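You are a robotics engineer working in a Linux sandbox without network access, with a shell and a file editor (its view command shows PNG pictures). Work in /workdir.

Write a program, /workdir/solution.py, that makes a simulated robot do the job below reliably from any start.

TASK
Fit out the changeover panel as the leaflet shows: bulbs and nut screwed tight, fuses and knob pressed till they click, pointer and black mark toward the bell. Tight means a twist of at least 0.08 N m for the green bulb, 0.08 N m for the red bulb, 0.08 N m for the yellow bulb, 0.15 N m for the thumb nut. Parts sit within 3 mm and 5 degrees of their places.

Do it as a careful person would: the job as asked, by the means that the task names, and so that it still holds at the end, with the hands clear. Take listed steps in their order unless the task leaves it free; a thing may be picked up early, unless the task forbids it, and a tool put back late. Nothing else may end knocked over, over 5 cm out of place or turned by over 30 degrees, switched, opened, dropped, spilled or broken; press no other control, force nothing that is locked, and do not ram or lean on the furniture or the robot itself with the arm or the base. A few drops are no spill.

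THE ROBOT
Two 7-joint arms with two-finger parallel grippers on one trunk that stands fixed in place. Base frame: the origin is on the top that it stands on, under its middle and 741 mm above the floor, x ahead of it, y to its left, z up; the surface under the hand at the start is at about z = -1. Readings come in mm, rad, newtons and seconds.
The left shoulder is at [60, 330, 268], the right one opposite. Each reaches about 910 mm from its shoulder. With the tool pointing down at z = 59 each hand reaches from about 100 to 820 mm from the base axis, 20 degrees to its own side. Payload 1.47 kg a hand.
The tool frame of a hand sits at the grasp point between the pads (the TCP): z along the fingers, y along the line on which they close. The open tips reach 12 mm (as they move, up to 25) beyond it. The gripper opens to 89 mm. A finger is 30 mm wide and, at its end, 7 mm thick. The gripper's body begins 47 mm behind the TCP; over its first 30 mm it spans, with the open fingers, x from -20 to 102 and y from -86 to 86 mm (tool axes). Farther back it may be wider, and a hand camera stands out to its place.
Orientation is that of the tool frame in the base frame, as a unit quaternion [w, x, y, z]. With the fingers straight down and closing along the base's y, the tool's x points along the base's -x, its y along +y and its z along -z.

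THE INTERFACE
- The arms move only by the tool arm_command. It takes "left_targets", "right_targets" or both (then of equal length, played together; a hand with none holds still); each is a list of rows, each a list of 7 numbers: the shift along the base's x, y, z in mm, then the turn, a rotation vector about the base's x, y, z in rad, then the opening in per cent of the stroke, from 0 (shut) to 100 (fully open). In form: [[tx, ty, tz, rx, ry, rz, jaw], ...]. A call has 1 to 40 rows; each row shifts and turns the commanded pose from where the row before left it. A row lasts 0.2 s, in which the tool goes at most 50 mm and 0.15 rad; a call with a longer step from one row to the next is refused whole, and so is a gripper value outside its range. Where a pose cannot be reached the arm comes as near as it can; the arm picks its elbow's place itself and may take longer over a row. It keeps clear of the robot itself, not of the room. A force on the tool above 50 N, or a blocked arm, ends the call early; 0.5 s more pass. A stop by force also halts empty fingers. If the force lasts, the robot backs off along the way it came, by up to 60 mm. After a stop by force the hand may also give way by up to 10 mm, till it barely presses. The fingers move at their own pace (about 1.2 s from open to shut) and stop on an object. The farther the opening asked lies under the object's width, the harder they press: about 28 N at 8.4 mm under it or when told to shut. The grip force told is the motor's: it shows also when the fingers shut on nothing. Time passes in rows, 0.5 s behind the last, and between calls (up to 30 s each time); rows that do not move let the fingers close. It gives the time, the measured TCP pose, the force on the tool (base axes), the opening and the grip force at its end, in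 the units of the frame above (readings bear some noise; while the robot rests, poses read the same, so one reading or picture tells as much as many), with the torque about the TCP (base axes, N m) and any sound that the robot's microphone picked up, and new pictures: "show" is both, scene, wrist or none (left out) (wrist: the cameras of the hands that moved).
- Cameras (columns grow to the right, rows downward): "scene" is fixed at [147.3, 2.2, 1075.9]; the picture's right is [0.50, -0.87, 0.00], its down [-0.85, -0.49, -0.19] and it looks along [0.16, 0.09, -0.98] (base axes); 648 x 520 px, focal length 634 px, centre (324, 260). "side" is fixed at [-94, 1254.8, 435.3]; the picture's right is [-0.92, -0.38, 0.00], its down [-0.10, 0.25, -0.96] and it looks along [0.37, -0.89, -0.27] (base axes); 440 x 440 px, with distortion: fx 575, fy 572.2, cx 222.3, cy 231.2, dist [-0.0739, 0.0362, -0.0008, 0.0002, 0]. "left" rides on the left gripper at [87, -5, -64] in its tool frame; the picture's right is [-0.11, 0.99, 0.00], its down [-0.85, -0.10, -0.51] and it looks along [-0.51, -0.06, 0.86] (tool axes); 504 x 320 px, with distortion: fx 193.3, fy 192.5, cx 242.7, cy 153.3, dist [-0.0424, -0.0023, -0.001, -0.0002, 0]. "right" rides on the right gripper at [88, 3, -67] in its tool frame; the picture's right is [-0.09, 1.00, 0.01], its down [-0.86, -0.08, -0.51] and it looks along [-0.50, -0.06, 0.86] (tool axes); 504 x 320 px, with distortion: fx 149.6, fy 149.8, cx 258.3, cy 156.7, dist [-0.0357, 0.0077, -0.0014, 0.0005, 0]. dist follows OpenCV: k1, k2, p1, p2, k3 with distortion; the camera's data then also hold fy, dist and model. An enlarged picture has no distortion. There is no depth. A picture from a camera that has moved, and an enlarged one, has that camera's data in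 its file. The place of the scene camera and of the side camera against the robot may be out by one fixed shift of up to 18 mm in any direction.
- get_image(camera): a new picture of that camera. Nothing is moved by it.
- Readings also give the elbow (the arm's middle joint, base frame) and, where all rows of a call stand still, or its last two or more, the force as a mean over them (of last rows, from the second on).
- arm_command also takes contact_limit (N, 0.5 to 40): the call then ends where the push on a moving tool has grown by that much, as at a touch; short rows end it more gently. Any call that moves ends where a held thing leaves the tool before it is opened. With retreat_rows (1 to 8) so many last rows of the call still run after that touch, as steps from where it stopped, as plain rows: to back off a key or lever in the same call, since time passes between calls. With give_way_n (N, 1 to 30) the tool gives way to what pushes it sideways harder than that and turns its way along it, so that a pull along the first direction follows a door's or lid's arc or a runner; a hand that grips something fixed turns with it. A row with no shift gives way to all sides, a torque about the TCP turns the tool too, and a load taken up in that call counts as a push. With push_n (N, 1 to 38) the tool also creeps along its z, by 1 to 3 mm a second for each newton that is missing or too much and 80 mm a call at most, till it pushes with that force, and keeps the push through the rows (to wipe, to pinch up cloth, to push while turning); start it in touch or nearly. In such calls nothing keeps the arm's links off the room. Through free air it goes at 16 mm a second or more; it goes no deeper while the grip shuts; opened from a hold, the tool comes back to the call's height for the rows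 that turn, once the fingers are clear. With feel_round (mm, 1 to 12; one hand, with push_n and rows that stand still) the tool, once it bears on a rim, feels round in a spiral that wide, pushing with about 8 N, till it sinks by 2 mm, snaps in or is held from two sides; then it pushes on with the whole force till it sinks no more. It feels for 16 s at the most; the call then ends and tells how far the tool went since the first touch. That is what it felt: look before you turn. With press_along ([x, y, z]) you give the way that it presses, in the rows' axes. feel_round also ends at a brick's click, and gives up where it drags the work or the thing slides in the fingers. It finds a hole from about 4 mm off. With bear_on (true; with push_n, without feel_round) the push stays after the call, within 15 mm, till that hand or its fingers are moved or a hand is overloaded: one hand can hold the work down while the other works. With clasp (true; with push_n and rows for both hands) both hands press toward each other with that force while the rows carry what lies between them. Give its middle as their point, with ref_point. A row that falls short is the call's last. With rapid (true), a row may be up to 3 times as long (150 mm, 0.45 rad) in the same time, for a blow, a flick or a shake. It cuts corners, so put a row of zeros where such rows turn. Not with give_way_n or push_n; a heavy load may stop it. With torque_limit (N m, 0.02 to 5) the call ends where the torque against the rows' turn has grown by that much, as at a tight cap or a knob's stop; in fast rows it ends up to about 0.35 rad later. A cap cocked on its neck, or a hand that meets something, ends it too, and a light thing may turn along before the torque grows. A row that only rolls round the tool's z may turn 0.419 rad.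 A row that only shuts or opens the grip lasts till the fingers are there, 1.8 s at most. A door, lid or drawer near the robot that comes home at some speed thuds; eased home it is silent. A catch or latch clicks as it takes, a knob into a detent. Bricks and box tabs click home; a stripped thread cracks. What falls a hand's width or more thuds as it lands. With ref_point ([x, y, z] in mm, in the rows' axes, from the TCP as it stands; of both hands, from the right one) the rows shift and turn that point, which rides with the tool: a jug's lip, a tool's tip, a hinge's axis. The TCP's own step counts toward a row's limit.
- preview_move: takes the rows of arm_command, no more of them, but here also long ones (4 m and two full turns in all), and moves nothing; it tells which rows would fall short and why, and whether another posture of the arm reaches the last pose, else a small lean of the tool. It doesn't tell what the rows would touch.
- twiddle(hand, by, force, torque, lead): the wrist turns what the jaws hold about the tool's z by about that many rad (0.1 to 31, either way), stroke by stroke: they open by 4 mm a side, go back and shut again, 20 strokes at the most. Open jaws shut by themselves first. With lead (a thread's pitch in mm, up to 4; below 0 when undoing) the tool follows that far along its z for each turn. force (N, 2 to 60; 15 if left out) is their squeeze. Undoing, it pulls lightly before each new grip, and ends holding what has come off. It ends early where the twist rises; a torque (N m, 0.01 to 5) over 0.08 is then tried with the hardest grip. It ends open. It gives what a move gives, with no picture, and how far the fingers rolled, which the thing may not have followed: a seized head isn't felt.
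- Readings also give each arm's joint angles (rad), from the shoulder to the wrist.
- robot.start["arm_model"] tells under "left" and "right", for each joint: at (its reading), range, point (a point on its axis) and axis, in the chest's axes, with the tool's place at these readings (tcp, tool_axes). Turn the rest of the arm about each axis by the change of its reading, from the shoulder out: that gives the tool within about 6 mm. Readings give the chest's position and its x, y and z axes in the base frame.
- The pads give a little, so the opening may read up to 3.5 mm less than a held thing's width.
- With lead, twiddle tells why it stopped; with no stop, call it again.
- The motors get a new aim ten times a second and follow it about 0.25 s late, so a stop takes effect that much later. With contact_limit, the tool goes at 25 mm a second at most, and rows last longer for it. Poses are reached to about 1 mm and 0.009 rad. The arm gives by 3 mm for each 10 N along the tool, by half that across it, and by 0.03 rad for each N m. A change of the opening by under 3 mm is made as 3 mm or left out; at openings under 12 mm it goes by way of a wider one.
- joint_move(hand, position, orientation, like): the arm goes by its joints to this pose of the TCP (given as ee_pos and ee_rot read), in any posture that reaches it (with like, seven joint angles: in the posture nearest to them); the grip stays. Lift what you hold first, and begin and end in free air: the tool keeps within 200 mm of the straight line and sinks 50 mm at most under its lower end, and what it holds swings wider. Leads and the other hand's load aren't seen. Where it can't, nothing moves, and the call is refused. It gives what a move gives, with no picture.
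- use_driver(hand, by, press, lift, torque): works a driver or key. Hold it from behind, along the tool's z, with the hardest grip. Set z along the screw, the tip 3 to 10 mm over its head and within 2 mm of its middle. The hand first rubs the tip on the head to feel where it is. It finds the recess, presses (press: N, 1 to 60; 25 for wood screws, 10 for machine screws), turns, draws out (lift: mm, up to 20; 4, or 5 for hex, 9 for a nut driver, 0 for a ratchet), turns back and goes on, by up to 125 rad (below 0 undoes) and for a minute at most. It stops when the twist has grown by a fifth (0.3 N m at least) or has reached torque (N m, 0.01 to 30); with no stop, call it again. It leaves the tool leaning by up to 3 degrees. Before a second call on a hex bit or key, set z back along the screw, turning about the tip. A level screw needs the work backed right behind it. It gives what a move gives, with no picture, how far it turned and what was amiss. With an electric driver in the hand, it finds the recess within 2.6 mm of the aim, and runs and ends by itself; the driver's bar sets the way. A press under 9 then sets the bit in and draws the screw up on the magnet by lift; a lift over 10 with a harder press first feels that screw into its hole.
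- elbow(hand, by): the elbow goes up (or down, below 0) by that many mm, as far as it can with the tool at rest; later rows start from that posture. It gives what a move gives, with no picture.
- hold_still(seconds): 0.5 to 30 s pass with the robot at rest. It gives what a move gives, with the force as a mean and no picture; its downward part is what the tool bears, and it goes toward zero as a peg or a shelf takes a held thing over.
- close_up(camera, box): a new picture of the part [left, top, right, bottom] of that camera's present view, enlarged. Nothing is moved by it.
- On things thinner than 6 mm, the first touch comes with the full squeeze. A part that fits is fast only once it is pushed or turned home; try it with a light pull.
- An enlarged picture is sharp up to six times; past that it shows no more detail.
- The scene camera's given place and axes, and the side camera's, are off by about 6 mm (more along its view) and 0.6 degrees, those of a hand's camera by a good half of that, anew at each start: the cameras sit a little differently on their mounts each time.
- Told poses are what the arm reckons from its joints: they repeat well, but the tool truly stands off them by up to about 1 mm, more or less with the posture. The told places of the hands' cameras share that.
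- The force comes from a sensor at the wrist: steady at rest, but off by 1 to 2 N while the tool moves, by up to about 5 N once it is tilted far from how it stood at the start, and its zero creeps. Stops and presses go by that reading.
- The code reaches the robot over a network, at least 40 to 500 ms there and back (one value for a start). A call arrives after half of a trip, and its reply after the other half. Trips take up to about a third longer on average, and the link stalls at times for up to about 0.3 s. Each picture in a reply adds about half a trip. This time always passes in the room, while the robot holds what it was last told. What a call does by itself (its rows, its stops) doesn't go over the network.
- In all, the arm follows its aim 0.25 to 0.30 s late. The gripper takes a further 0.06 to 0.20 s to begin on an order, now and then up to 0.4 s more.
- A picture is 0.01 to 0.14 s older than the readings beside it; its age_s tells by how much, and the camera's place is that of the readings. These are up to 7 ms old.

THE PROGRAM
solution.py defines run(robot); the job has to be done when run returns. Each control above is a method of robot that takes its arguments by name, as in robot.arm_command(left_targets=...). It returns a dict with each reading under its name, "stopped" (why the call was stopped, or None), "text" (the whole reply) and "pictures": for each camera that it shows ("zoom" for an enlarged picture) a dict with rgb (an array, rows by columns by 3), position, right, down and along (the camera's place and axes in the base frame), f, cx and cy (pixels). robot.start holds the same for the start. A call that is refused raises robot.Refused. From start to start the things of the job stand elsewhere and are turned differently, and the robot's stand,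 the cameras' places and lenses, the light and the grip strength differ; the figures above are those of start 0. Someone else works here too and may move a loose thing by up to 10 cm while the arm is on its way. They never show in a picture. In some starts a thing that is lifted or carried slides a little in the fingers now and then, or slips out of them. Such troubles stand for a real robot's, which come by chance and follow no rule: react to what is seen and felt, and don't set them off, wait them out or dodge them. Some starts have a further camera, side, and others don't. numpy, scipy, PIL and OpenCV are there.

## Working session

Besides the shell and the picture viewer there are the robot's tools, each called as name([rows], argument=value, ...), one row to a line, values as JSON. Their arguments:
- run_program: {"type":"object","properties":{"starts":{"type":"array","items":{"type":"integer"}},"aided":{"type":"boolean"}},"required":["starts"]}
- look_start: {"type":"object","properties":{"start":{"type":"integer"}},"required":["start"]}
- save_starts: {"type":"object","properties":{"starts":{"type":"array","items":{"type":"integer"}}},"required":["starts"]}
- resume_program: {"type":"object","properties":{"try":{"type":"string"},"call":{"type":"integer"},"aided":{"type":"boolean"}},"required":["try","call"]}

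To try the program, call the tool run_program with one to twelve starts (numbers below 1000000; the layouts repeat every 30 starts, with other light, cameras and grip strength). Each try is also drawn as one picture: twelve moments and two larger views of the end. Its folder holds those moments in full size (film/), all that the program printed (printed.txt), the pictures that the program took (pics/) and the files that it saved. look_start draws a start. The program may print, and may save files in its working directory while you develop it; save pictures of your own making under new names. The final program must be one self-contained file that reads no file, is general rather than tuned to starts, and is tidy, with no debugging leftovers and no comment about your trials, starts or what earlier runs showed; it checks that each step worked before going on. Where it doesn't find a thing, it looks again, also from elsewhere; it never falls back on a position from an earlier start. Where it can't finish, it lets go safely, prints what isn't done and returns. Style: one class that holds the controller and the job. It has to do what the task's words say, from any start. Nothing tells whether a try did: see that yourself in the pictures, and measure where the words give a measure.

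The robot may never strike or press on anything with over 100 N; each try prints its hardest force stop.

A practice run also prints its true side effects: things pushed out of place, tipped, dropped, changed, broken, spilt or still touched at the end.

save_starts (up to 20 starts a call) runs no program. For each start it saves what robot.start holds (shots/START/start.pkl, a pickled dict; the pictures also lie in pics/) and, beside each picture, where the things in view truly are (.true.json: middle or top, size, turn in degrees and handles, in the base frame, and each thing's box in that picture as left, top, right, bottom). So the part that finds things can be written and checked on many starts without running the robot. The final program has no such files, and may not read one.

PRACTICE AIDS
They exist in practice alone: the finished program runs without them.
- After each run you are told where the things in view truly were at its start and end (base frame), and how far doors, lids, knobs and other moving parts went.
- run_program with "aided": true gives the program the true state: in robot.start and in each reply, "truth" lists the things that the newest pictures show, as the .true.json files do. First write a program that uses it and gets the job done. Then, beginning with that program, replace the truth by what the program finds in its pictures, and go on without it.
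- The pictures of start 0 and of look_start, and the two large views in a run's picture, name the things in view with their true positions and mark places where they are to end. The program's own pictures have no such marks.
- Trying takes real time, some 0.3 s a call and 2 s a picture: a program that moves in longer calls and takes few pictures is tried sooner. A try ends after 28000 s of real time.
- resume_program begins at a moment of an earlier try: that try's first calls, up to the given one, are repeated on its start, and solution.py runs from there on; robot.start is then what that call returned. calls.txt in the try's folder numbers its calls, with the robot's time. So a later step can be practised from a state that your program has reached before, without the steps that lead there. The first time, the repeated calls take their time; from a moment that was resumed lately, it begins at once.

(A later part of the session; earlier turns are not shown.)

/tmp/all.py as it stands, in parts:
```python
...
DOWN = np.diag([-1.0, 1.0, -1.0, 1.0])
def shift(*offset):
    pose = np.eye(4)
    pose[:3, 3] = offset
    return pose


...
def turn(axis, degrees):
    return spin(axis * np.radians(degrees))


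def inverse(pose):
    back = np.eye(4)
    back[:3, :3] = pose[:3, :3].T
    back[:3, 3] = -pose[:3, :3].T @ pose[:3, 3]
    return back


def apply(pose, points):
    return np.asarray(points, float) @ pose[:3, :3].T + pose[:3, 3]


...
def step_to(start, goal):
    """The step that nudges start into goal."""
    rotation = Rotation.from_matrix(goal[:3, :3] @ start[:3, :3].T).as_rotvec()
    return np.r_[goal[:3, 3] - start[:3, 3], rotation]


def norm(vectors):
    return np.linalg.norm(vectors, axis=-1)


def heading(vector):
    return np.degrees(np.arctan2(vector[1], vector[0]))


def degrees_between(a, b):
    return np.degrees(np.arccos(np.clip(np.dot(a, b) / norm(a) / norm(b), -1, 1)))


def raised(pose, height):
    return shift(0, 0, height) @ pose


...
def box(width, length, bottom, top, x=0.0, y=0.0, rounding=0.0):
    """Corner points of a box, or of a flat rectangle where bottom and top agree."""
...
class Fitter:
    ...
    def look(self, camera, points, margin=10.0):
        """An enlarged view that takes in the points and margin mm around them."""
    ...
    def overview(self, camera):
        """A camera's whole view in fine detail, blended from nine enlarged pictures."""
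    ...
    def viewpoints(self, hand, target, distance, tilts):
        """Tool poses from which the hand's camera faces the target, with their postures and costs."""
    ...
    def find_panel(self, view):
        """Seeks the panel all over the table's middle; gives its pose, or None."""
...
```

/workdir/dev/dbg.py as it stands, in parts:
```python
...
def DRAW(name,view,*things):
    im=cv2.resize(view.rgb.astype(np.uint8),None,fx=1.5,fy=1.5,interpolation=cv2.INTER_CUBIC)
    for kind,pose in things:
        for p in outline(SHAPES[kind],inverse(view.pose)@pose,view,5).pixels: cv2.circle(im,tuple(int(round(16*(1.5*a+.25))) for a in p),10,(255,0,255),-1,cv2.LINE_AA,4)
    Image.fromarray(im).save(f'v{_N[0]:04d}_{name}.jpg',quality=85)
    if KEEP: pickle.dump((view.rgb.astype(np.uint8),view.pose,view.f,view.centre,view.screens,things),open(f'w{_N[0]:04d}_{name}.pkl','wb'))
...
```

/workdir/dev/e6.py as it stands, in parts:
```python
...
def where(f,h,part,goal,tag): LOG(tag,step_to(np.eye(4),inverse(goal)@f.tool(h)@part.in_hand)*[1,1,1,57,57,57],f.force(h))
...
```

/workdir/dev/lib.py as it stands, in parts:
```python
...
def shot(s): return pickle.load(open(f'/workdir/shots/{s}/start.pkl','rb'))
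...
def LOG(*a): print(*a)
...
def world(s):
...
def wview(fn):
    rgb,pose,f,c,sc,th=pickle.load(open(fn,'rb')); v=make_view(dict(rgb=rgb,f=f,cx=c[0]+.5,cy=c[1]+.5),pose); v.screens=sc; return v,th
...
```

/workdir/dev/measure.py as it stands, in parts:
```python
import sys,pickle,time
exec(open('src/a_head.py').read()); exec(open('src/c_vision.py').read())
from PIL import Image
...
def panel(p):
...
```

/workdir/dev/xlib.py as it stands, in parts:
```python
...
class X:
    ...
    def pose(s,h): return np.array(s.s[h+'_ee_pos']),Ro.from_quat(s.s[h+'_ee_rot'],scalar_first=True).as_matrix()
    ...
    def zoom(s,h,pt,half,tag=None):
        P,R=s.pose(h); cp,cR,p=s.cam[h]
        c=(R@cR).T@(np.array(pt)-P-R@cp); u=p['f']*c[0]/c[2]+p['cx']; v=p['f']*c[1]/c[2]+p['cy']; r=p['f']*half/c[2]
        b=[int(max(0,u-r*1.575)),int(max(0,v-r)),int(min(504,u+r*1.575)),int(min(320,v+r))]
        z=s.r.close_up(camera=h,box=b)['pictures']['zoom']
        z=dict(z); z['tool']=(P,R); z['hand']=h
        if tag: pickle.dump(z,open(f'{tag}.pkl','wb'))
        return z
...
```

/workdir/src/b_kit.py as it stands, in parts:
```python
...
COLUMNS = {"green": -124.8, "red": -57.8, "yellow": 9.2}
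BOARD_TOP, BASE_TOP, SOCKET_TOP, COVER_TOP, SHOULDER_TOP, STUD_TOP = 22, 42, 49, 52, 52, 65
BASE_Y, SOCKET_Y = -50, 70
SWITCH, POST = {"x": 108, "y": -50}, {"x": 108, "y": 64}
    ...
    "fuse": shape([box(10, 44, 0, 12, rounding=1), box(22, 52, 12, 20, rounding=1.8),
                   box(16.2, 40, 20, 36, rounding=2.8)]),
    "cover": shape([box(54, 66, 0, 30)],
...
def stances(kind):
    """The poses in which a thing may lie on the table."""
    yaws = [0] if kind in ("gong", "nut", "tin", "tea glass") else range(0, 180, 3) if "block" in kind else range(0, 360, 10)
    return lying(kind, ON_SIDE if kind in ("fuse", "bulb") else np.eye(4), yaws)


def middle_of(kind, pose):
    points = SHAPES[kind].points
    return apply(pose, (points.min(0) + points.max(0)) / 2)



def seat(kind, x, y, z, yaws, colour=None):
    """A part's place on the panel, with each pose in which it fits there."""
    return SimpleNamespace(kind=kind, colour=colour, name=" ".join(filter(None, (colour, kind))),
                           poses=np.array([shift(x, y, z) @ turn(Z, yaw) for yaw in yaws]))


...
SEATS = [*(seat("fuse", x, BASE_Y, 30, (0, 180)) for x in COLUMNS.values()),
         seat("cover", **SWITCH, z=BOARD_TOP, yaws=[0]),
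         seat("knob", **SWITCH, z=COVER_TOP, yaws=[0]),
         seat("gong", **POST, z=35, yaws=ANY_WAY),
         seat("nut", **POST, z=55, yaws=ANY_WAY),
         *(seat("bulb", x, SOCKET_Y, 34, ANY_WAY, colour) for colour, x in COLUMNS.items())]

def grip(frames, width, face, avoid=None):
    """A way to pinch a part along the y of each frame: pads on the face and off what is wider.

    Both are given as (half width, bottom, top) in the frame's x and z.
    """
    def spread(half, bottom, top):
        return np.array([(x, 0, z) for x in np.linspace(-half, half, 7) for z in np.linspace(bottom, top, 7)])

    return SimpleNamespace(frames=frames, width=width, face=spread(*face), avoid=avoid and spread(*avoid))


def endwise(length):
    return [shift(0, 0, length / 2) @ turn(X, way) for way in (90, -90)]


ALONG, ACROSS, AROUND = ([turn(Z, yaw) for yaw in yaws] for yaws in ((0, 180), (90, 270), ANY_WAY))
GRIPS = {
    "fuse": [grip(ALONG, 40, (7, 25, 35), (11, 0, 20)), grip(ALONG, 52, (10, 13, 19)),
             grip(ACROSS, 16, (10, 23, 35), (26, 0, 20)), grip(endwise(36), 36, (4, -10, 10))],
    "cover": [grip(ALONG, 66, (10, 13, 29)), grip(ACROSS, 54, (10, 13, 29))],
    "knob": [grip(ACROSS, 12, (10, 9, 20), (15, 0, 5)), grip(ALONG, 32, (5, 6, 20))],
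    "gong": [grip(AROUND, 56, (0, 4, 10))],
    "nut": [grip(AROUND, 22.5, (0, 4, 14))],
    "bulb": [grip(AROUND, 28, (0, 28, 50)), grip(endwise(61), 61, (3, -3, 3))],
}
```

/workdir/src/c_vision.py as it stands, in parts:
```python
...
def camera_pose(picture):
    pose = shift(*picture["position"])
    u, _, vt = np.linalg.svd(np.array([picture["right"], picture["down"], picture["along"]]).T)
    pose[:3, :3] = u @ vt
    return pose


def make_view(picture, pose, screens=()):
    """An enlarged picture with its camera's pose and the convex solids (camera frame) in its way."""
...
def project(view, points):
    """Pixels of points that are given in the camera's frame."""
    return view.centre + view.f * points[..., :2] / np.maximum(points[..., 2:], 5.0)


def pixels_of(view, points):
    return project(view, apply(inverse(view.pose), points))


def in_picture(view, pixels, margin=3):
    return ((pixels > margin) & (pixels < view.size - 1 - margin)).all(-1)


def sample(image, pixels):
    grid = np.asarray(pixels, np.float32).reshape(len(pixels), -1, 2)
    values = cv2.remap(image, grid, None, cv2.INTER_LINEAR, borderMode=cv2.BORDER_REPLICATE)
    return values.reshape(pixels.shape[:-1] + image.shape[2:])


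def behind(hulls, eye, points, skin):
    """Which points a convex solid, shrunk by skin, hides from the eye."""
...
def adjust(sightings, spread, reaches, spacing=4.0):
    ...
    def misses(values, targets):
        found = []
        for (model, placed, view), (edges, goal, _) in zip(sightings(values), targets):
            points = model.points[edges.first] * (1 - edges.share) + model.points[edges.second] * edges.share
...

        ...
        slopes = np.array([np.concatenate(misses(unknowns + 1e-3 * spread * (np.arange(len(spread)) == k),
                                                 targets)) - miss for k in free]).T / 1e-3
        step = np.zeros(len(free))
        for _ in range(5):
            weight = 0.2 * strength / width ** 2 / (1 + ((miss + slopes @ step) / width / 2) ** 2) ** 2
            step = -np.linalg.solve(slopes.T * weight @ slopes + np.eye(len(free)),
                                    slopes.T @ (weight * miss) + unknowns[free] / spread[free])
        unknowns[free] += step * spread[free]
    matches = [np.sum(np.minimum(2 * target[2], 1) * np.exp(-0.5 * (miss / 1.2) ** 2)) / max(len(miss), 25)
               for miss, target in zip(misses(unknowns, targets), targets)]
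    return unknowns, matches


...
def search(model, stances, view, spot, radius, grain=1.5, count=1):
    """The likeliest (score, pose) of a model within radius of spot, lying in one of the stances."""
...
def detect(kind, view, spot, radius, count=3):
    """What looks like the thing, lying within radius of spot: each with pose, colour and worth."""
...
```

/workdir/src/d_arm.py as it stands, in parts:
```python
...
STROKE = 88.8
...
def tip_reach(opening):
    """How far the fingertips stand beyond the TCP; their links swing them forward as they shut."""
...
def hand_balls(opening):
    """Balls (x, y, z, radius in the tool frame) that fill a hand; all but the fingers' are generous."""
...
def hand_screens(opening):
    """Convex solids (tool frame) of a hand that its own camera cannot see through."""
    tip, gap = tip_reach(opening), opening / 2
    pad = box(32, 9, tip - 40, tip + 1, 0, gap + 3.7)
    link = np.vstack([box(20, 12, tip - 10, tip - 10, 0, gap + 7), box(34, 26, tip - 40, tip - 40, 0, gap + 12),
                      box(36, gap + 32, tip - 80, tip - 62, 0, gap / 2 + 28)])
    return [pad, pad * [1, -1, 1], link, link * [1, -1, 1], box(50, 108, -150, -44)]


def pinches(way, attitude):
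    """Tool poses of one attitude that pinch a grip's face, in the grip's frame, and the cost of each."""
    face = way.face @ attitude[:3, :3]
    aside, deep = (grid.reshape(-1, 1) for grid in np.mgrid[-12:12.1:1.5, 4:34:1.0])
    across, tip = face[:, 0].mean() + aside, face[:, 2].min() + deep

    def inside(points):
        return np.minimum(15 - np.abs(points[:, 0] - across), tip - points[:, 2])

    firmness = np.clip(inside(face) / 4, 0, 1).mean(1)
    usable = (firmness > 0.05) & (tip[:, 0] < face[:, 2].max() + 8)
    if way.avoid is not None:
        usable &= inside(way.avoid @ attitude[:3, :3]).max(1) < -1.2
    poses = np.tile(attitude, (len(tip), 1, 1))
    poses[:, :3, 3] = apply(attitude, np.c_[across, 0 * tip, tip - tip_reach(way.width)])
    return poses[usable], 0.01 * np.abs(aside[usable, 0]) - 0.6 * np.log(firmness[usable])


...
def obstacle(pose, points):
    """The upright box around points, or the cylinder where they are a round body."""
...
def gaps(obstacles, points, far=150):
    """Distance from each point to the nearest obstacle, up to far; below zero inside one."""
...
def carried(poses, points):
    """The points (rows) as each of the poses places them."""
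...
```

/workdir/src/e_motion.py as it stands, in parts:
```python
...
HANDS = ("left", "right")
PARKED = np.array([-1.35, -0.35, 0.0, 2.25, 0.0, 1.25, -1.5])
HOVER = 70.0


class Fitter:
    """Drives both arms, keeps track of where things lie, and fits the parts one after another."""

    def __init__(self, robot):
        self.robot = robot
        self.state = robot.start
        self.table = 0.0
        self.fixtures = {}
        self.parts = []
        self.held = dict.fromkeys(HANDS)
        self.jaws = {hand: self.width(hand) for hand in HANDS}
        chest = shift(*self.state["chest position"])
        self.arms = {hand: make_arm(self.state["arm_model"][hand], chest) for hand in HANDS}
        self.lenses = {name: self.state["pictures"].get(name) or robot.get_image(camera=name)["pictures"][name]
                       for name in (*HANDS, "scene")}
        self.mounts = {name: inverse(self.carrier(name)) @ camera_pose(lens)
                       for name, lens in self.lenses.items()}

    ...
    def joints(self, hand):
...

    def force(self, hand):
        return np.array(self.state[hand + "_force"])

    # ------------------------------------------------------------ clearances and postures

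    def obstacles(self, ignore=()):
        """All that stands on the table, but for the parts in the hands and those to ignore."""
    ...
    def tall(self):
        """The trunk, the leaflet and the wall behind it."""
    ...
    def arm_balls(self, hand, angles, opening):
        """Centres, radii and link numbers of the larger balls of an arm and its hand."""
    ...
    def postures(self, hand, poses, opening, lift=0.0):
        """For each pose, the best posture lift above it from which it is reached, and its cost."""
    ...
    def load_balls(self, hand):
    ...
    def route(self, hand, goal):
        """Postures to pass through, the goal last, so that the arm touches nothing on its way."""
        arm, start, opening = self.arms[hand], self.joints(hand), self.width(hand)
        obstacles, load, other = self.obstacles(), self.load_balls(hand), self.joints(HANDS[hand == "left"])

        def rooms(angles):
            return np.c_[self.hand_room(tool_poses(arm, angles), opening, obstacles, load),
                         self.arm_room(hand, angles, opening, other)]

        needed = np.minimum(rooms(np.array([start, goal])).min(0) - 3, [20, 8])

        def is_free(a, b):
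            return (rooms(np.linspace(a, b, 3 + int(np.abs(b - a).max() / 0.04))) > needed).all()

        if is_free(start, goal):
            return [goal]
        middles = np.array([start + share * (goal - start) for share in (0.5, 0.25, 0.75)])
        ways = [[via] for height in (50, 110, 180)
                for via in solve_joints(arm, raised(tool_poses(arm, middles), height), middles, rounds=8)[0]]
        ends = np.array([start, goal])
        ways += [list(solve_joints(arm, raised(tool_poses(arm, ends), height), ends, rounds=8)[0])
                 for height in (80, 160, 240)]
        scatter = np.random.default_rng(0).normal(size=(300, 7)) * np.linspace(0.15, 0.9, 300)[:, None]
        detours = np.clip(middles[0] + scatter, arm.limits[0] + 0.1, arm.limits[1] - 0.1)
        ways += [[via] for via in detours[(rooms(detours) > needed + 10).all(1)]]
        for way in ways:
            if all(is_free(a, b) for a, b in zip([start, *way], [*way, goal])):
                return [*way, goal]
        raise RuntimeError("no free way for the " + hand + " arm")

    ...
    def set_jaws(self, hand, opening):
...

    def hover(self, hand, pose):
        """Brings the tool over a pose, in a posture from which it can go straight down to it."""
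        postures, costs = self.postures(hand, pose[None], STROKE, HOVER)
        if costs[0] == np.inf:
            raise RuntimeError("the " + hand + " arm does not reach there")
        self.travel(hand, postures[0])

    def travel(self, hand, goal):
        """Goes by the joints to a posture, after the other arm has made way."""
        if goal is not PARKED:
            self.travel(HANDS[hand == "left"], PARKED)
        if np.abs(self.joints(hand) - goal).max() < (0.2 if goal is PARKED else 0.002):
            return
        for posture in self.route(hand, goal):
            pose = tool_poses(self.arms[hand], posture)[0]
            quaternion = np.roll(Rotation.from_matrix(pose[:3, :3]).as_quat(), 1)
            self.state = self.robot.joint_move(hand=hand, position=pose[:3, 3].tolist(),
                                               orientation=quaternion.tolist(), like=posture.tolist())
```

View /tmp/a.png

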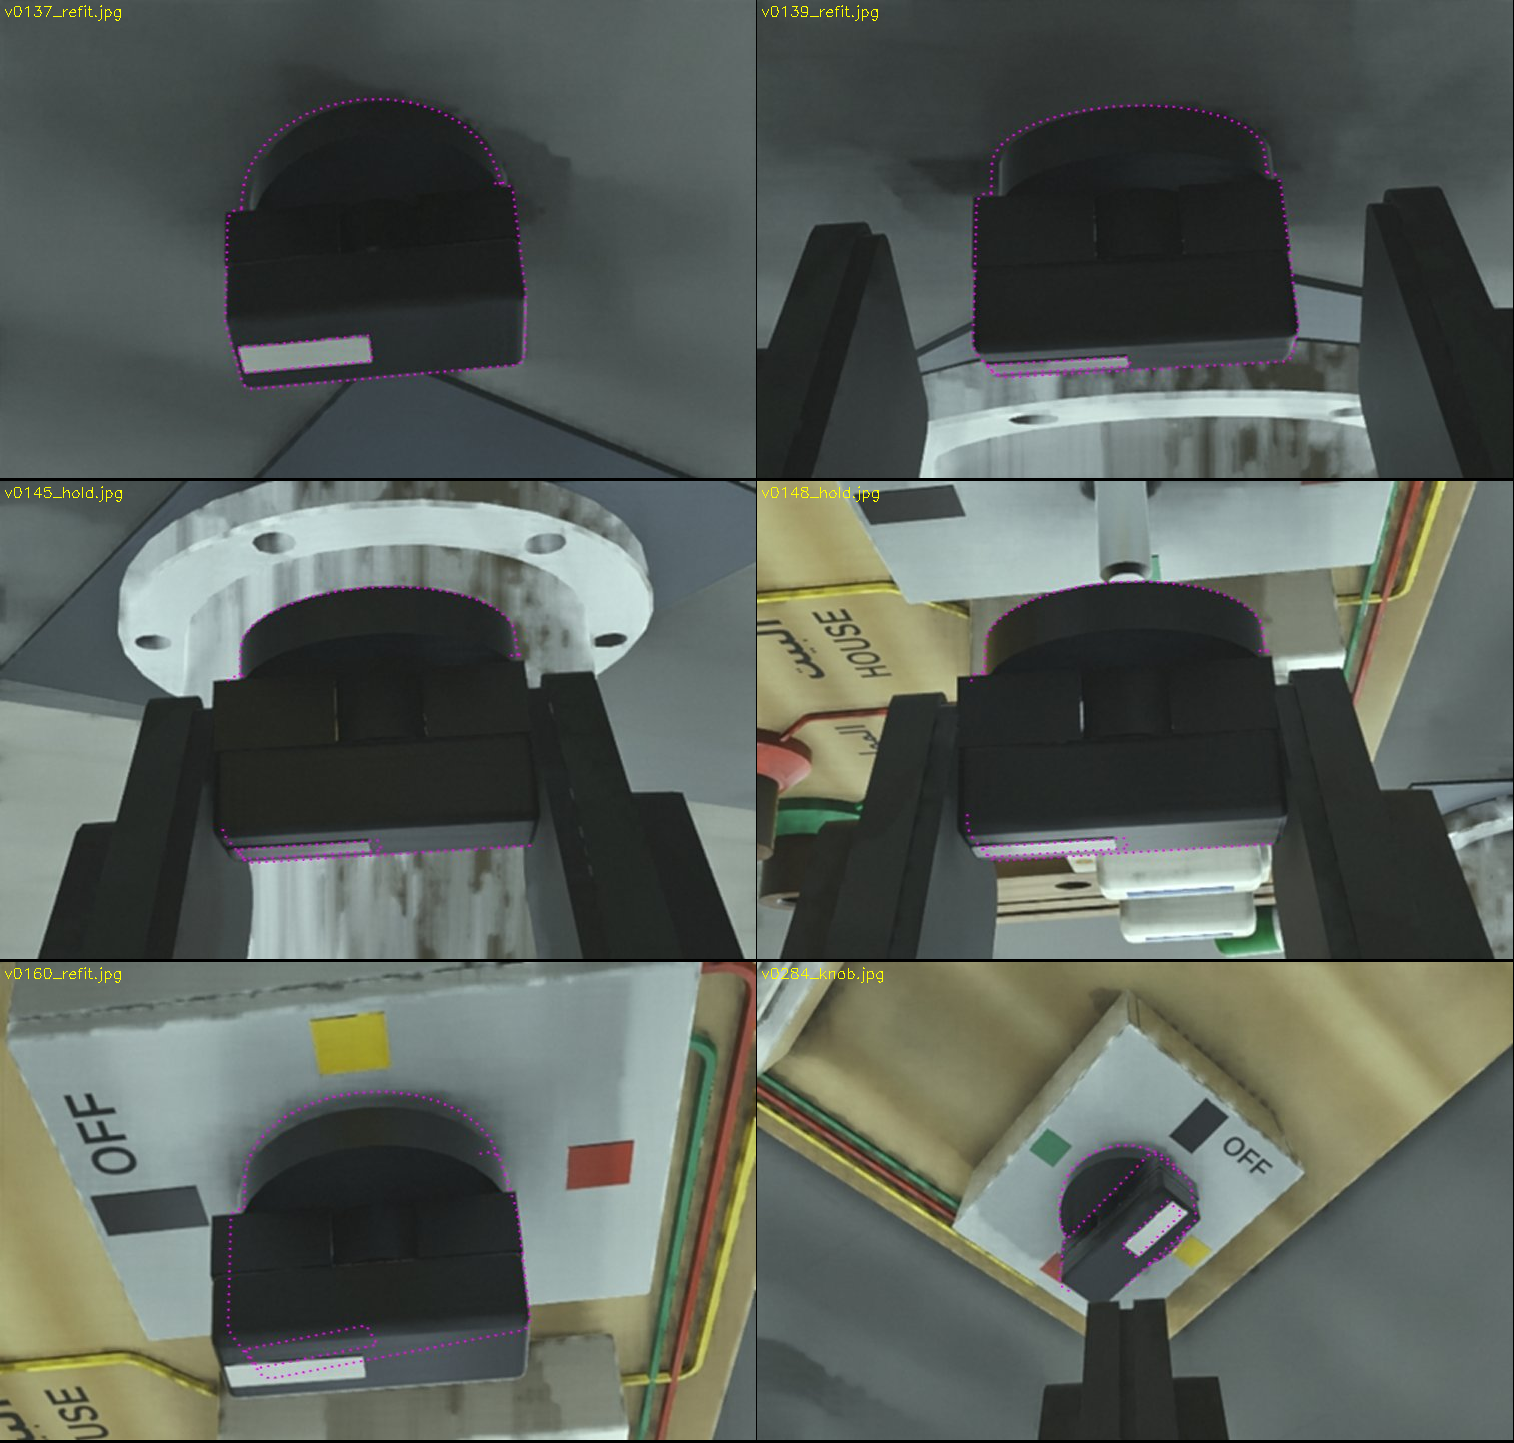

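```bash
cd /workdir
cat > dev/t.py <<'E'
exec(open('dev/lib.py').read())
# stripe corners on the plane z=36.2 of the seated fuse, from panel views
for fn in sorted(glob.glob('runs/008_start0/w*panel.pkl'))+sorted(glob.glob('runs/010_start0/w*hold.pkl'))[:0]:
    v,th=wview(fn); P=th[0][1]
    for pl in SEATS[:3]:
        F=P@pl.poses[0]; g=np.stack(np.broadcast_arrays(*np.mgrid[-8:8:0.05,-20:20:0.05],36.2),-1)
        px=pixels_of(v,apply(F,g))
        if not in_picture(v,px).all(): continue
        c=sample(v.rgb,px); r=c[...,0]; blue=(c[...,2]-c[...,0]); 
        if blue.max()<50: continue
        m=blue>0.5*(np.percentile(blue,95)+np.median(blue)); 
        rect=cv2.minAreaRect(np.argwhere(m).astype(np.float32)); print(fn[-15:],np.array(rect[0])*.05-[8,20],np.median(m.sum(0)[m.any(0)])*.05,np.median(m.sum(1)[m.any(1)])*.05,c[m].mean(0), v.f/norm(F[:3,3]-v.pose[:3,3]))
E
python3 dev/t.py
```

```text
(no output)
```

```bash
cd /workdir && cat > dev/t.py <<'E'
exec(open('dev/lib.py').read())
st=pickle.load(open('runs/007_start0/st128.pkl','rb')); P=st['fixtures']['panel']
f0=Fitter(SimpleNamespace(start=shot(0)))
for fn in sorted(glob.glob('runs/007_start0/pics/*zoom.json'))[20:]:
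    p=json.load(open(fn)); p['rgb']=np.array(Image.open(fn[:-4]+'png').convert('RGB'))
    v=make_view(p,camera_pose(p)@inverse(f0.mounts['left'])@st['mounts']['left'])
    for pl in SEATS[:3]:
        F=P@pl.poses[0]; g=np.stack(np.broadcast_arrays(*np.mgrid[-8:8:0.05,-20:20:0.05],36.2),-1)
        px=pixels_of(v,apply(F,g))
        if not in_picture(v,px).all(): continue
        c=sample(v.rgb,px); r=c[...,0]; blue=(c[...,2]-c[...,0]); 
        if blue.max()<50: continue
        m=blue>0.5*(np.percentile(blue,95)+np.median(blue)); 
        rect=cv2.minAreaRect(np.argwhere(m).astype(np.float32)); print(fn[-15:],np.array(rect[0])*.05-[8,20],np.median(m.sum(0)[m.any(0)])*.05,np.median(m.sum(1)[m.any(1)])*.05,c[m].mean(0), v.f/norm(F[:3,3]-v.pose[:3,3]))
E
python3 dev/t.py
```

```text
s/055_zoom.json [-6.52  1.3 ] 2.95 30.25 [ 60.05  92.36 147.05] 4.587182794653501
s/056_zoom.json [-6.5  1.3] 2.95 30.0 [ 70.27 105.9  164.32] 1.983033594290461
s/061_zoom.json [-5.19  1.23] 4.25 28.0 [ 65.28  99.6  157.96] 4.788618328884928
s/064_zoom.json [-0.09  0.55] 3.95 25.85 [ 60.39  91.24 143.74] 5.079848052821587
s/067_zoom.json [-0.02  0.38] 4.0 25.85 [ 60.87  96.03 153.25] 5.251226231123
s/084_zoom.json [-5.72  0.88] 4.45 30.400000000000002 [ 61.6   86.6  130.45] 4.754992595169573
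s/085_zoom.json [-5.8   0.77] 4.25 30.3 [ 59.03  82.22 121.25] 2.017515003973672
s/092_zoom.json [-2.23  1.  ] 4.15 27.6 [ 58.51  84.96 130.58] 5.09003756677777
s/094_zoom.json [0.54 0.25] 4.0 25.8 [ 62.86  97.36 155.72] 5.372373428973321
s/098_zoom.json [0.62 0.33] 4.0 25.900000000000002 [ 61.75 101.21 162.07] 5.4721779913511766
s/117_zoom.json [-5.9   1.95] 4.15 30.0 [ 59.83  91.03 146.32] 4.684533685323992
s/118_zoom.json [-5.97  2.05] 4.0 29.75 [ 64.88  97.25 152.77] 2.0033628326449398
s/124_zoom.json [-1.19  0.62] 4.2 27.35 [ 57.49  88.65 143.47] 5.254130140476793
s/127_zoom.json [0.6  0.08] 4.0 25.8 [ 59.96  92.63 149.75] 5.452364726543668
s/130_zoom.json [0.47 0.23] 4.0 25.85 [ 59.26  95.22 157.32] 5.419992085705305
```

```bash
cd /workdir && python3 - <<'E'
s=open('src/b_kit.py').read()
s=s.replace('''                   box(16.2, 40, 20, 36, rounding=2.8)]),''','''                   box(16.2, 40, 20, 36, rounding=2.8)], [box(4, 26, 36.2, 36.2)]),''')
a=s.index('def seat('); b=s.index('def grip(')
s=s[:a]+'''def seat(kind, x, y, z, yaws, rim, rest=0.0, colour=None, clicks=False, lead=None, torque=None):
    """A part's place on the panel, with each pose in which it fits there.

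    Off its hole the part stops rim mm too high; in its hole it rests that high till it is fastened.
    """
    return SimpleNamespace(kind=kind, colour=colour, name=" ".join(filter(None, (colour, kind))),
                           poses=np.array([shift(x, y, z) @ turn(Z, yaw) for yaw in yaws]),
                           rim=rim, rest=rest, clicks=clicks, lead=lead, torque=torque)


ANY_WAY = range(0, 360, 15)
SEATS = [*(seat("fuse", x, BASE_Y, 30, (0, 180), rim=12, rest=3, clicks=True) for x in COLUMNS.values()),
         seat("cover", **SWITCH, z=BOARD_TOP, yaws=[0], rim=26),
         seat("knob", **SWITCH, z=52.8, yaws=[0], rim=12, rest=1.5, clicks=True),
         seat("gong", **POST, z=35, yaws=ANY_WAY, rim=13),
         seat("nut", **POST, z=55, yaws=ANY_WAY, rim=10, rest=5.3, lead=1.0, torque=0.22),
         *(seat("bulb", x, SOCKET_Y, 33.5, ANY_WAY, rim=15.5, rest=7, colour=colour, lead=2.8, torque=0.12)
           for colour, x in COLUMNS.items())]


'''+s[b:]
s=s.replace('def grip(frames, width, face, avoid=None):','def grip(frames, width, face, avoid=None, cost=0.0):').replace('''face=spread(*face), avoid=avoid and spread(*avoid))''','''face=spread(*face), avoid=avoid and spread(*avoid),
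                           cost=cost)''')
s=s.replace('grip(ALONG, 32, (5, 6, 20))','grip(ALONG, 32, (5, 6, 20), cost=2)').replace('grip(endwise(36), 36, (4, -10, 10))','grip(endwise(36), 36, (4, -10, 10), cost=0.5)').replace('(3, -3, 3))','(3, -3, 3), cost=1)')
open('src/b_kit.py','w').write(s)

s=open('src/c_vision.py').read()
s=s.replace('''    matches = [np.sum(np.minimum(2 * target[2], 1) * np.exp(-0.5 * (miss / 1.2) ** 2)) / max(len(miss), 25)
               for miss, target in zip(misses(unknowns, targets), targets)]
''','''    matches = [np.sum(np.minimum(2 * strength, 1) * np.exp(-0.5 * (miss / np.maximum(0.3 * edges.scale, 1.2)) ** 2))
               / max(len(miss), 25) for miss, (edges, _, strength) in zip(misses(unknowns, targets), targets)]
''')
open('src/c_vision.py','w').write(s)

s=open('src/d_arm.py').read()
s=s.replace('''    pad = box(32, 9, tip - 40, tip + 1, 0, gap + 3.7)
    link = np.vstack([box(20, 12, tip - 10, tip - 10, 0, gap + 7), box(34, 26, tip - 40, tip - 40, 0, gap + 12),''','''    pad = box(32, 8, tip - 40, tip + 1, 0, gap + 4.6)
    link = np.vstack([box(20, 12, tip - 10, tip - 10, 0, gap + 7), box(34, 24, tip - 40, tip - 40, 0, gap + 13),''')
s=s.replace("return poses[usable], 0.01 *","return poses[usable], way.cost + 0.01 *")
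open('src/d_arm.py','w').write(s)

s=open('src/e_motion.py').read()
s=s.replace('''        obstacles, load, other = self.obstacles(), self.load_balls(hand), self.joints(HANDS[hand == "left"])
''','''        obstacles = [*self.obstacles(), obstacle(shift(0, 0, self.table), box(3000, 3000, -50, 30))]
        load, other = self.load_balls(hand), self.joints(HANDS[hand == "left"])
''')
s=s.replace('''                                               orientation=quaternion.tolist(), like=posture.tolist())
''','''                                               orientation=quaternion.tolist(), like=posture.tolist())
            if self.state["stopped"]:
                raise RuntimeError("the " + hand + " arm was stopped: " + self.state["stopped"])
''')
s=s.replace('''    def force(self, hand):
        return np.array(self.state[hand + "_force"])
''','''    def force(self, hand):
        return np.array(self.state[hand + "_force"])

    def heard(self, sounds):
        return bool(re.search("heard:.*(" + sounds + ")", self.state["text"]))
''')
open('src/e_motion.py','w').write(s)
E
cat > src/g_plan.py <<'E'
    # ------------------------------------------------------------ keeping track of things

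    def missing(self):
        """Kind and colour of each thing whose whereabouts are unknown."""
        wanted = [(place.kind, place.colour) for place in SEATS] + [("bulb block", None), ("grooved block", None)]
        for part in self.parts:
            wanted.remove((part.kind, part.colour))
        return wanted

    def loose(self, place):
        return [part for part in self.parts
                if (part.kind, part.colour) == (place.kind, place.colour) and part.seat is None]

    def forget(self, part):
        self.parts = [other for other in self.parts if other is not part]
        self.last_seen = part.pose[:3, 3]

    def take_note(self, things):
        """Adds those of the things that are missing and stand where nothing else does."""
        for thing in things:
            if ((thing.kind, thing.colour) in self.missing()
                    and gaps(self.obstacles(), middle_of(thing.kind, thing.pose)) > 4):
                LOG("found", thing.kind, thing.colour, thing.worth, middle_of(thing.kind, thing.pose))
                self.parts.append(thing)

    def take_stock(self, view, spots, radius):
        """Takes note of the missing things that the view shows around the spots."""
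        found = [thing for kind in sorted({kind for kind, _ in self.missing()}) for spot in spots
                 for thing in detect(kind, view, np.r_[spot[:2], self.table], radius, 4) if thing.worth > 1.1]
        self.take_note(sorted(found, key=lambda thing: -thing.worth))

    def find_clutter(self, view):
        for kind in ("tea glass", "tin"):
            found = [thing for y in (-600, -400, 400, 600) for x in (580, 780)
                     for thing in detect(kind, view, np.array([x, y, self.table]), 110, 1)]
            best = max(found, key=lambda thing: thing.worth, default=None)
            LOG(kind, best and (best.worth, best.pose[:3, 3]))
            if best and best.worth > 0.8:
                self.fixtures[kind] = best.pose

    def in_sight(self, view, points):
        """Which points the view takes in, with no arm and nothing tall before them."""
        eye = view.pose[:3, 3]
        local = apply(inverse(view.pose), points)
        clear = in_picture(view, project(view, local), 20) & ~behind(view.screens, np.zeros(3), local, -3.0)
        rays = points[:, None] + np.linspace(0.02, 0.75, 30)[:, None] * (eye - points)[:, None]
        clear &= gaps(self.tall(), rays).min(1) > 15
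        for hand in HANDS:
            centres, radii, _ = self.arm_balls(hand, self.joints(hand), STROKE)
            for centre, radius in zip(centres[0], radii):
                if norm(centre - eye) > 200:
                    clear &= norm(rays - centre).min(1) > radius + 25
        return clear

    def survey(self, view=None):
        """Finds the panel and the loose things anew with the scene camera; hidden ones are kept in mind."""
        if view is None:
            self.park()
            view = self.overview("scene")
            panel = self.find_panel(view)
            if panel is not None and norm(step_to(panel, self.fixtures["panel"]) * [1, 1, 0, 0, 0, 150]) > 3:
                self.fixtures["panel"] = shift(*panel[:2, 3], self.table) @ turn(Z, heading(panel[:, 0]))
        before = [part for part in self.parts if part.seat is None]
        self.parts = [part for part in self.parts if part.seat is not None]
        self.take_stock(view, list(itertools.product((130, 480), (-540, -180, 180, 540))), 190)
        self.take_note(part for part in before if not self.in_sight(view, part.pose[None, :3, 3]))
        spots = np.array([(x, y, self.table + 10) for x in range(-40, 621, 30) for y in range(-630, 631, 30)])
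        self.unsearched = spots[gaps(self.tall(), spots) > 15]
        self.in_shadow = ~self.in_sight(view, self.unsearched)
        DRAW("survey", view, *[(part.kind, part.pose) for part in self.parts])

    def search_on(self):
        """Looks with a hand's camera at the likeliest stretch of the table that is still unsearched."""
        spots = self.unsearched
        if not len(spots):
            raise RuntimeError("the part is nowhere to be seen")
        odds = (0.05 + self.in_shadow) * np.exp(-norm((spots[:, :2] - [300, 0]) / [260, 500]) ** 4)
        if self.last_seen is not None:
            odds += np.exp(-(norm(spots[:, :2] - self.last_seen[:2]) / 120) ** 2)
        spot = spots[np.argmax(np.exp(-(norm(spots[:, None] - spots) / 100) ** 2) @ odds)]
        choices = [(cost + 0.3 * pose[2, 0], hand, posture) for hand in HANDS for distance in (250, 320)
                   for pose, posture, cost in zip(*self.viewpoints(hand, spot, distance, (-30, -10, 10, 30)))]
        cost, hand, posture = min(choices, key=lambda choice: choice[0])
        done = norm(spots - spot) < (45 if cost < np.inf else 100)
        LOG("search", spot, hand, cost, self.missing())
        if cost < np.inf:
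            self.travel(hand, posture)
            self.set_jaws(hand, STROKE)
            view = self.look(hand, spot, 130)
            self.take_stock(view, [spot], 150)
            DRAW("search", view, *[(part.kind, part.pose) for part in self.parts])
            done |= self.in_sight(view, spots) & (np.abs(spots - spot).max(1) < 140)
        self.unsearched, self.in_shadow = spots[~done], self.in_shadow[~done]

    # ------------------------------------------------------------ planning a carry

    def tip_room(self, poses, opening, obstacles):
        """How far the fingers' ends stay from the obstacles at each pose."""
        balls = hand_balls(opening)
        balls = balls[balls[:, 3] < 7]
        return (gaps(obstacles, carried(poses, balls), 15) - balls[:, 3]).min(1)

    def body_cost(self, poses, opening, obstacles):
        """Grows as the hand behind its fingertips comes near to things, on its way down to each pose."""
        balls = hand_balls(opening)
        balls = balls[balls[:, 3] > 7]
        centres = np.concatenate([carried(raised(poses, lift), balls) for lift in (0, HOVER / 2, HOVER)], 1)
        room = (np.minimum(gaps(obstacles, centres), centres[..., 2] - self.table) - np.tile(balls[:, 3], 3)).min(1)
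        return np.where(room > 2, np.exp(-np.abs(room) / 8), np.inf)

    def holds(self, kind, start, goal, obstacles):
        """For each attitude of the hand that suits both poses of a part, the best pinch."""
        found = []
        stride = 5 if degrees_between(start[2, :3], goal[2, :3]) > 30 else 15
        for way in GRIPS[kind]:
            corners = box(30, way.width + 14, *[tip_reach(way.width)] * 2)
            for tilt, frame in itertools.product(range(-180, 180, stride), way.frames):
                attitude = turn(Y, tilt) @ DOWN
                ends = np.array([start, goal]) @ frame
                leans = np.degrees(np.arccos(np.clip(-(ends @ attitude)[:, 2, 2], -1, 1)))
                if leans.max() > 66 or np.abs(ends[:, 2, 1]).max() > 0.4:
                    continue
                poses, costs = pinches(way, attitude)
                clear = np.all([carried(end @ poses, corners)[..., 2].min(1) > self.table + 1.5 for end in ends], 0)
                if not clear.any():
                    continue
                poses, costs = poses[clear], costs[clear]
                choices = []
                for gap in (9, 5, 2.5):
                    opening = min(way.width + 2 * gap, STROKE)
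                    room = np.min([self.tip_room(ends[0] @ poses, opening, obstacles),
                                   self.tip_room(ends[0] @ poses, way.width, obstacles),
                                   self.tip_room(ends[1] @ poses, way.width + 4, obstacles)], 0)
                    total = costs + np.where(room > 1, 2 * np.exp(-room / 2), np.inf) + 2 * np.exp(-gap / 2)
                    choices.append((total.min(), opening, total.argmin()))
                    if room[costs.argmin()] > 5:
                        break
                cost, opening, best = min(choices)
                if cost < np.inf:
                    cost += np.square(leans / 80).sum() + 3 * np.abs(ends[:, 2, 1]).sum()
                    found.append(SimpleNamespace(pose=frame @ poses[best], width=way.width, opening=opening, cost=cost))
        return found

    def reach_costs(self, hand, holds, poses, obstacles):
        """What it costs to have each hold (rows) on a part at each of its poses (columns)."""
        tools = np.array([poses @ hold.pose for hold in holds])
        costs = np.array([self.body_cost(row, hold.opening, obstacles) for hold, row in zip(holds, tools)])
        free = costs < np.inf
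        if free.any():
            costs[free] += self.postures(hand, tools[free], STROKE, HOVER)[1]
        return costs

    def carries(self, part, starts, goals):
        """For each goal pose, the best hand and hold that take the part there from one of the starts."""
        obstacles = self.obstacles([part])
        holds = self.holds(part.kind, starts[0], goals[0], obstacles)
        best = [SimpleNamespace(cost=np.inf)] * len(goals)
        for hand in HANDS if holds else ():
            taking = self.reach_costs(hand, holds, starts, obstacles).min(1) + [hold.cost for hold in holds]
            order = [k for k in np.argsort(taking)[:max(10, 60 // len(goals))] if taking[k] < np.inf]
            if order:
                costs = taking[order, None] + self.reach_costs(hand, [holds[k] for k in order], goals, obstacles)
                best = [min(known, SimpleNamespace(cost=column.min(), hand=hand, hold=holds[order[column.argmin()]],
                                                   goal=goal), key=cost_of)
                        for known, column, goal in zip(best, costs.T, goals)]
        return best

    def free_spots(self, part):
        """Roomy spots of the table that are easy to reach, well apart and the nearer to the part the better."""
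        spots = np.array([(x, y, self.table) for x in range(150, 561, 20) for y in range(-560, 561, 20)])
        room = gaps(self.obstacles([part]), spots + 5 * Z, 90)
        reach = np.min([np.abs(norm((spots - arm.shoulder)[:, :2]) - 420) for arm in self.arms.values()], 0)
        merit = np.where(room > 55, room - 0.15 * reach - 0.1 * norm(spots - part.pose[:3, 3]), -np.inf)
        chosen = []
        while len(chosen) < 6 and merit.max() > -np.inf:
            chosen.append(spots[merit.argmax()])
            merit[norm(spots - chosen[-1]) < 130] = -np.inf
        return chosen

    def plan(self, place):
        """The part for a place and its next carry: right there, or first to a handier pose on the table."""
        goals = self.fixtures["panel"] @ place.poses
        direct = [(part, min(self.carries(part, part.pose[None], goals), key=cost_of)) for part in self.loose(place)]
        part, best = min(direct, key=lambda choice: choice[1].cost)
        best.is_last = True
        for other, _ in direct if best.cost > (3.5 if place.kind == "fuse" else 2.5) else ():
            stops = np.array([shift(*spot) @ pose for spot in self.free_spots(other)
                              for pose in stances(place.kind)[::3]])
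            for first, second in zip(self.carries(other, other.pose[None], stops),
                                     self.carries(other, goals[::1 + len(goals) // 20], stops)):
                cost = 0.5 * first.cost + second.cost + 0.7 + norm((first.goal - other.pose)[:3, 3]) / 600 if first.cost < np.inf else np.inf
                if cost < best.cost:
                    part, best = other, SimpleNamespace(**{**vars(first), "cost": cost}, is_last=False)
        if best.cost == np.inf:
            raise RuntimeError("no hand can take it where it lies")
        return part, best

E
python3 - <<'E'
s=open('/workdir/src/e_motion.py').read()
s=s.replace('''HOVER = 70.0
''','''HOVER = 70.0


def cost_of(choice):
    return choice.cost
''').replace('''        self.held = dict.fromkeys(HANDS)
''','''        self.held = dict.fromkeys(HANDS)
        self.last_seen = self.unsearched = self.in_shadow = None
''').replace('''    def hover(self, hand, pose):''','''    def park(self):
        for hand in HANDS:
            self.travel(hand, PARKED)

    def hover(self, hand, pose):''')
open('/workdir/src/e_motion.py','w').write(s)
E
cat > dev/plan.py <<'E'
exec(open('dev/lib.py').read())
for s in map(int,sys.argv[1:]):
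    f=world(s); t0=time.time(); out=[]
    for pl in SEATS:
        for k in range(4):
            try: part,p=f.plan(pl)
            except RuntimeError: part=f.loose(pl)[0]; out.append(f"{pl.kind[0]}:NONE{part.pose[:2,3].round()}"); break
            T=part.pose@p.hold.pose
            if not p.is_last or p.cost>3.4: out.append(f"{pl.kind[0]}:{p.hand[0]} {p.cost:.1f} w{p.hold.width:.0f}/{p.hold.opening:.0f} a{degrees_between(T[:3,2],-Z):.0f}{'u' if T[2,0]>0.01 else 'd'}"+('' if p.is_last else f' {part.pose[:2,3].round()}>{p.goal[:2,3].round()}'.replace('.','')))
            part.pose=p.goal
            if p.is_last: break
        part.seat=pl; part.pose=f.fixtures['panel']@pl.poses[0]
    print(s,f'{time.time()-t0:.0f}s',' | '.join(out),flush=True)
E
export OMP_NUM_THREADS=1; (python3 dev/plan.py 0 1 2 3 4 5 6 7 8 9 > /tmp/p1 2>&1 & python3 dev/plan.py 10 11 12 13 14 15 16 17 18 19 >/tmp/p2 2>&1; wait; cat /tmp/p1 /tmp/p2)
```

```text
0 18s k:r 3.4 w12/22 a45u [ 160 -250]>[ 330 -300]
1 25s f:r 3.7 w40/58 a25d | k:r 2.8 w12/30 a30d [ 205 -389]>[150 -80] | b:r 2.7 w28/46 a15u [478   7]>[520 260]
2 27s f:l 4.2 w52/70 a30d [220 384]>[201 516] | f:l 4.9 w36/54 a30d [ 23 200]>[321 384] | b:l 3.4 w28/46 a30u [140 -53]>[ 470 -150]
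3 15s 
4 31s k:r 2.6 w12/30 a30d [  89 -192]>[ 150 -160] | b:r 3.1 w28/46 a15u [120 132]>[475 214] | b:l 2.8 w28/46 a15d [162 -13]>[135 -54]
5 24s b:NONE[332. 256.] | b:r 3.1 w28/46 a30u [242 343]>[490 230]
6 45s f:r 3.2 w40/58 a0d [130 167]>[134 151] | f:l 4.7 w52/70 a0d [  59 -150]>[461 276] | k:r 3.6 w12/22 a45u [ 169 -296]>[150 -60] | b:l 2.5 w28/46 a0d [ 183 -179]>[ 150 -190] | b:r 2.3 w28/46 a0d [431  77]>[485  54] | b:l 2.5 w28/46 a0d [ 467 -170]>[ 510 -230]
7 29s f:l 3.6 w40/58 a35d | b:l 2.4 w28/46 a0d [454 -46]>[490 -90] | b:r 3.2 w28/46 a0d [ 85 117]>[435 146]
8 24s f:l 3.5 w40/58 a35d | b:r 3.3 w61/71 a0d [325  85]>[496 165]
9 23s f:l 4.2 w40/58 a0d [500   1]>[490 362] | b:l 3.3 w28/46 a30u [216 240]>[490 350]
Traceback (most recent call last):
  File "/workdir/dev/plan.py", line 1, in <module>
    exec(open('dev/lib.py').read())
    ~~~~^^^^^^^^^^^^^^^^^^^^^^^^^^^
  File "<string>", line 4, in <module>
NameError: name 'np' is not defined
```

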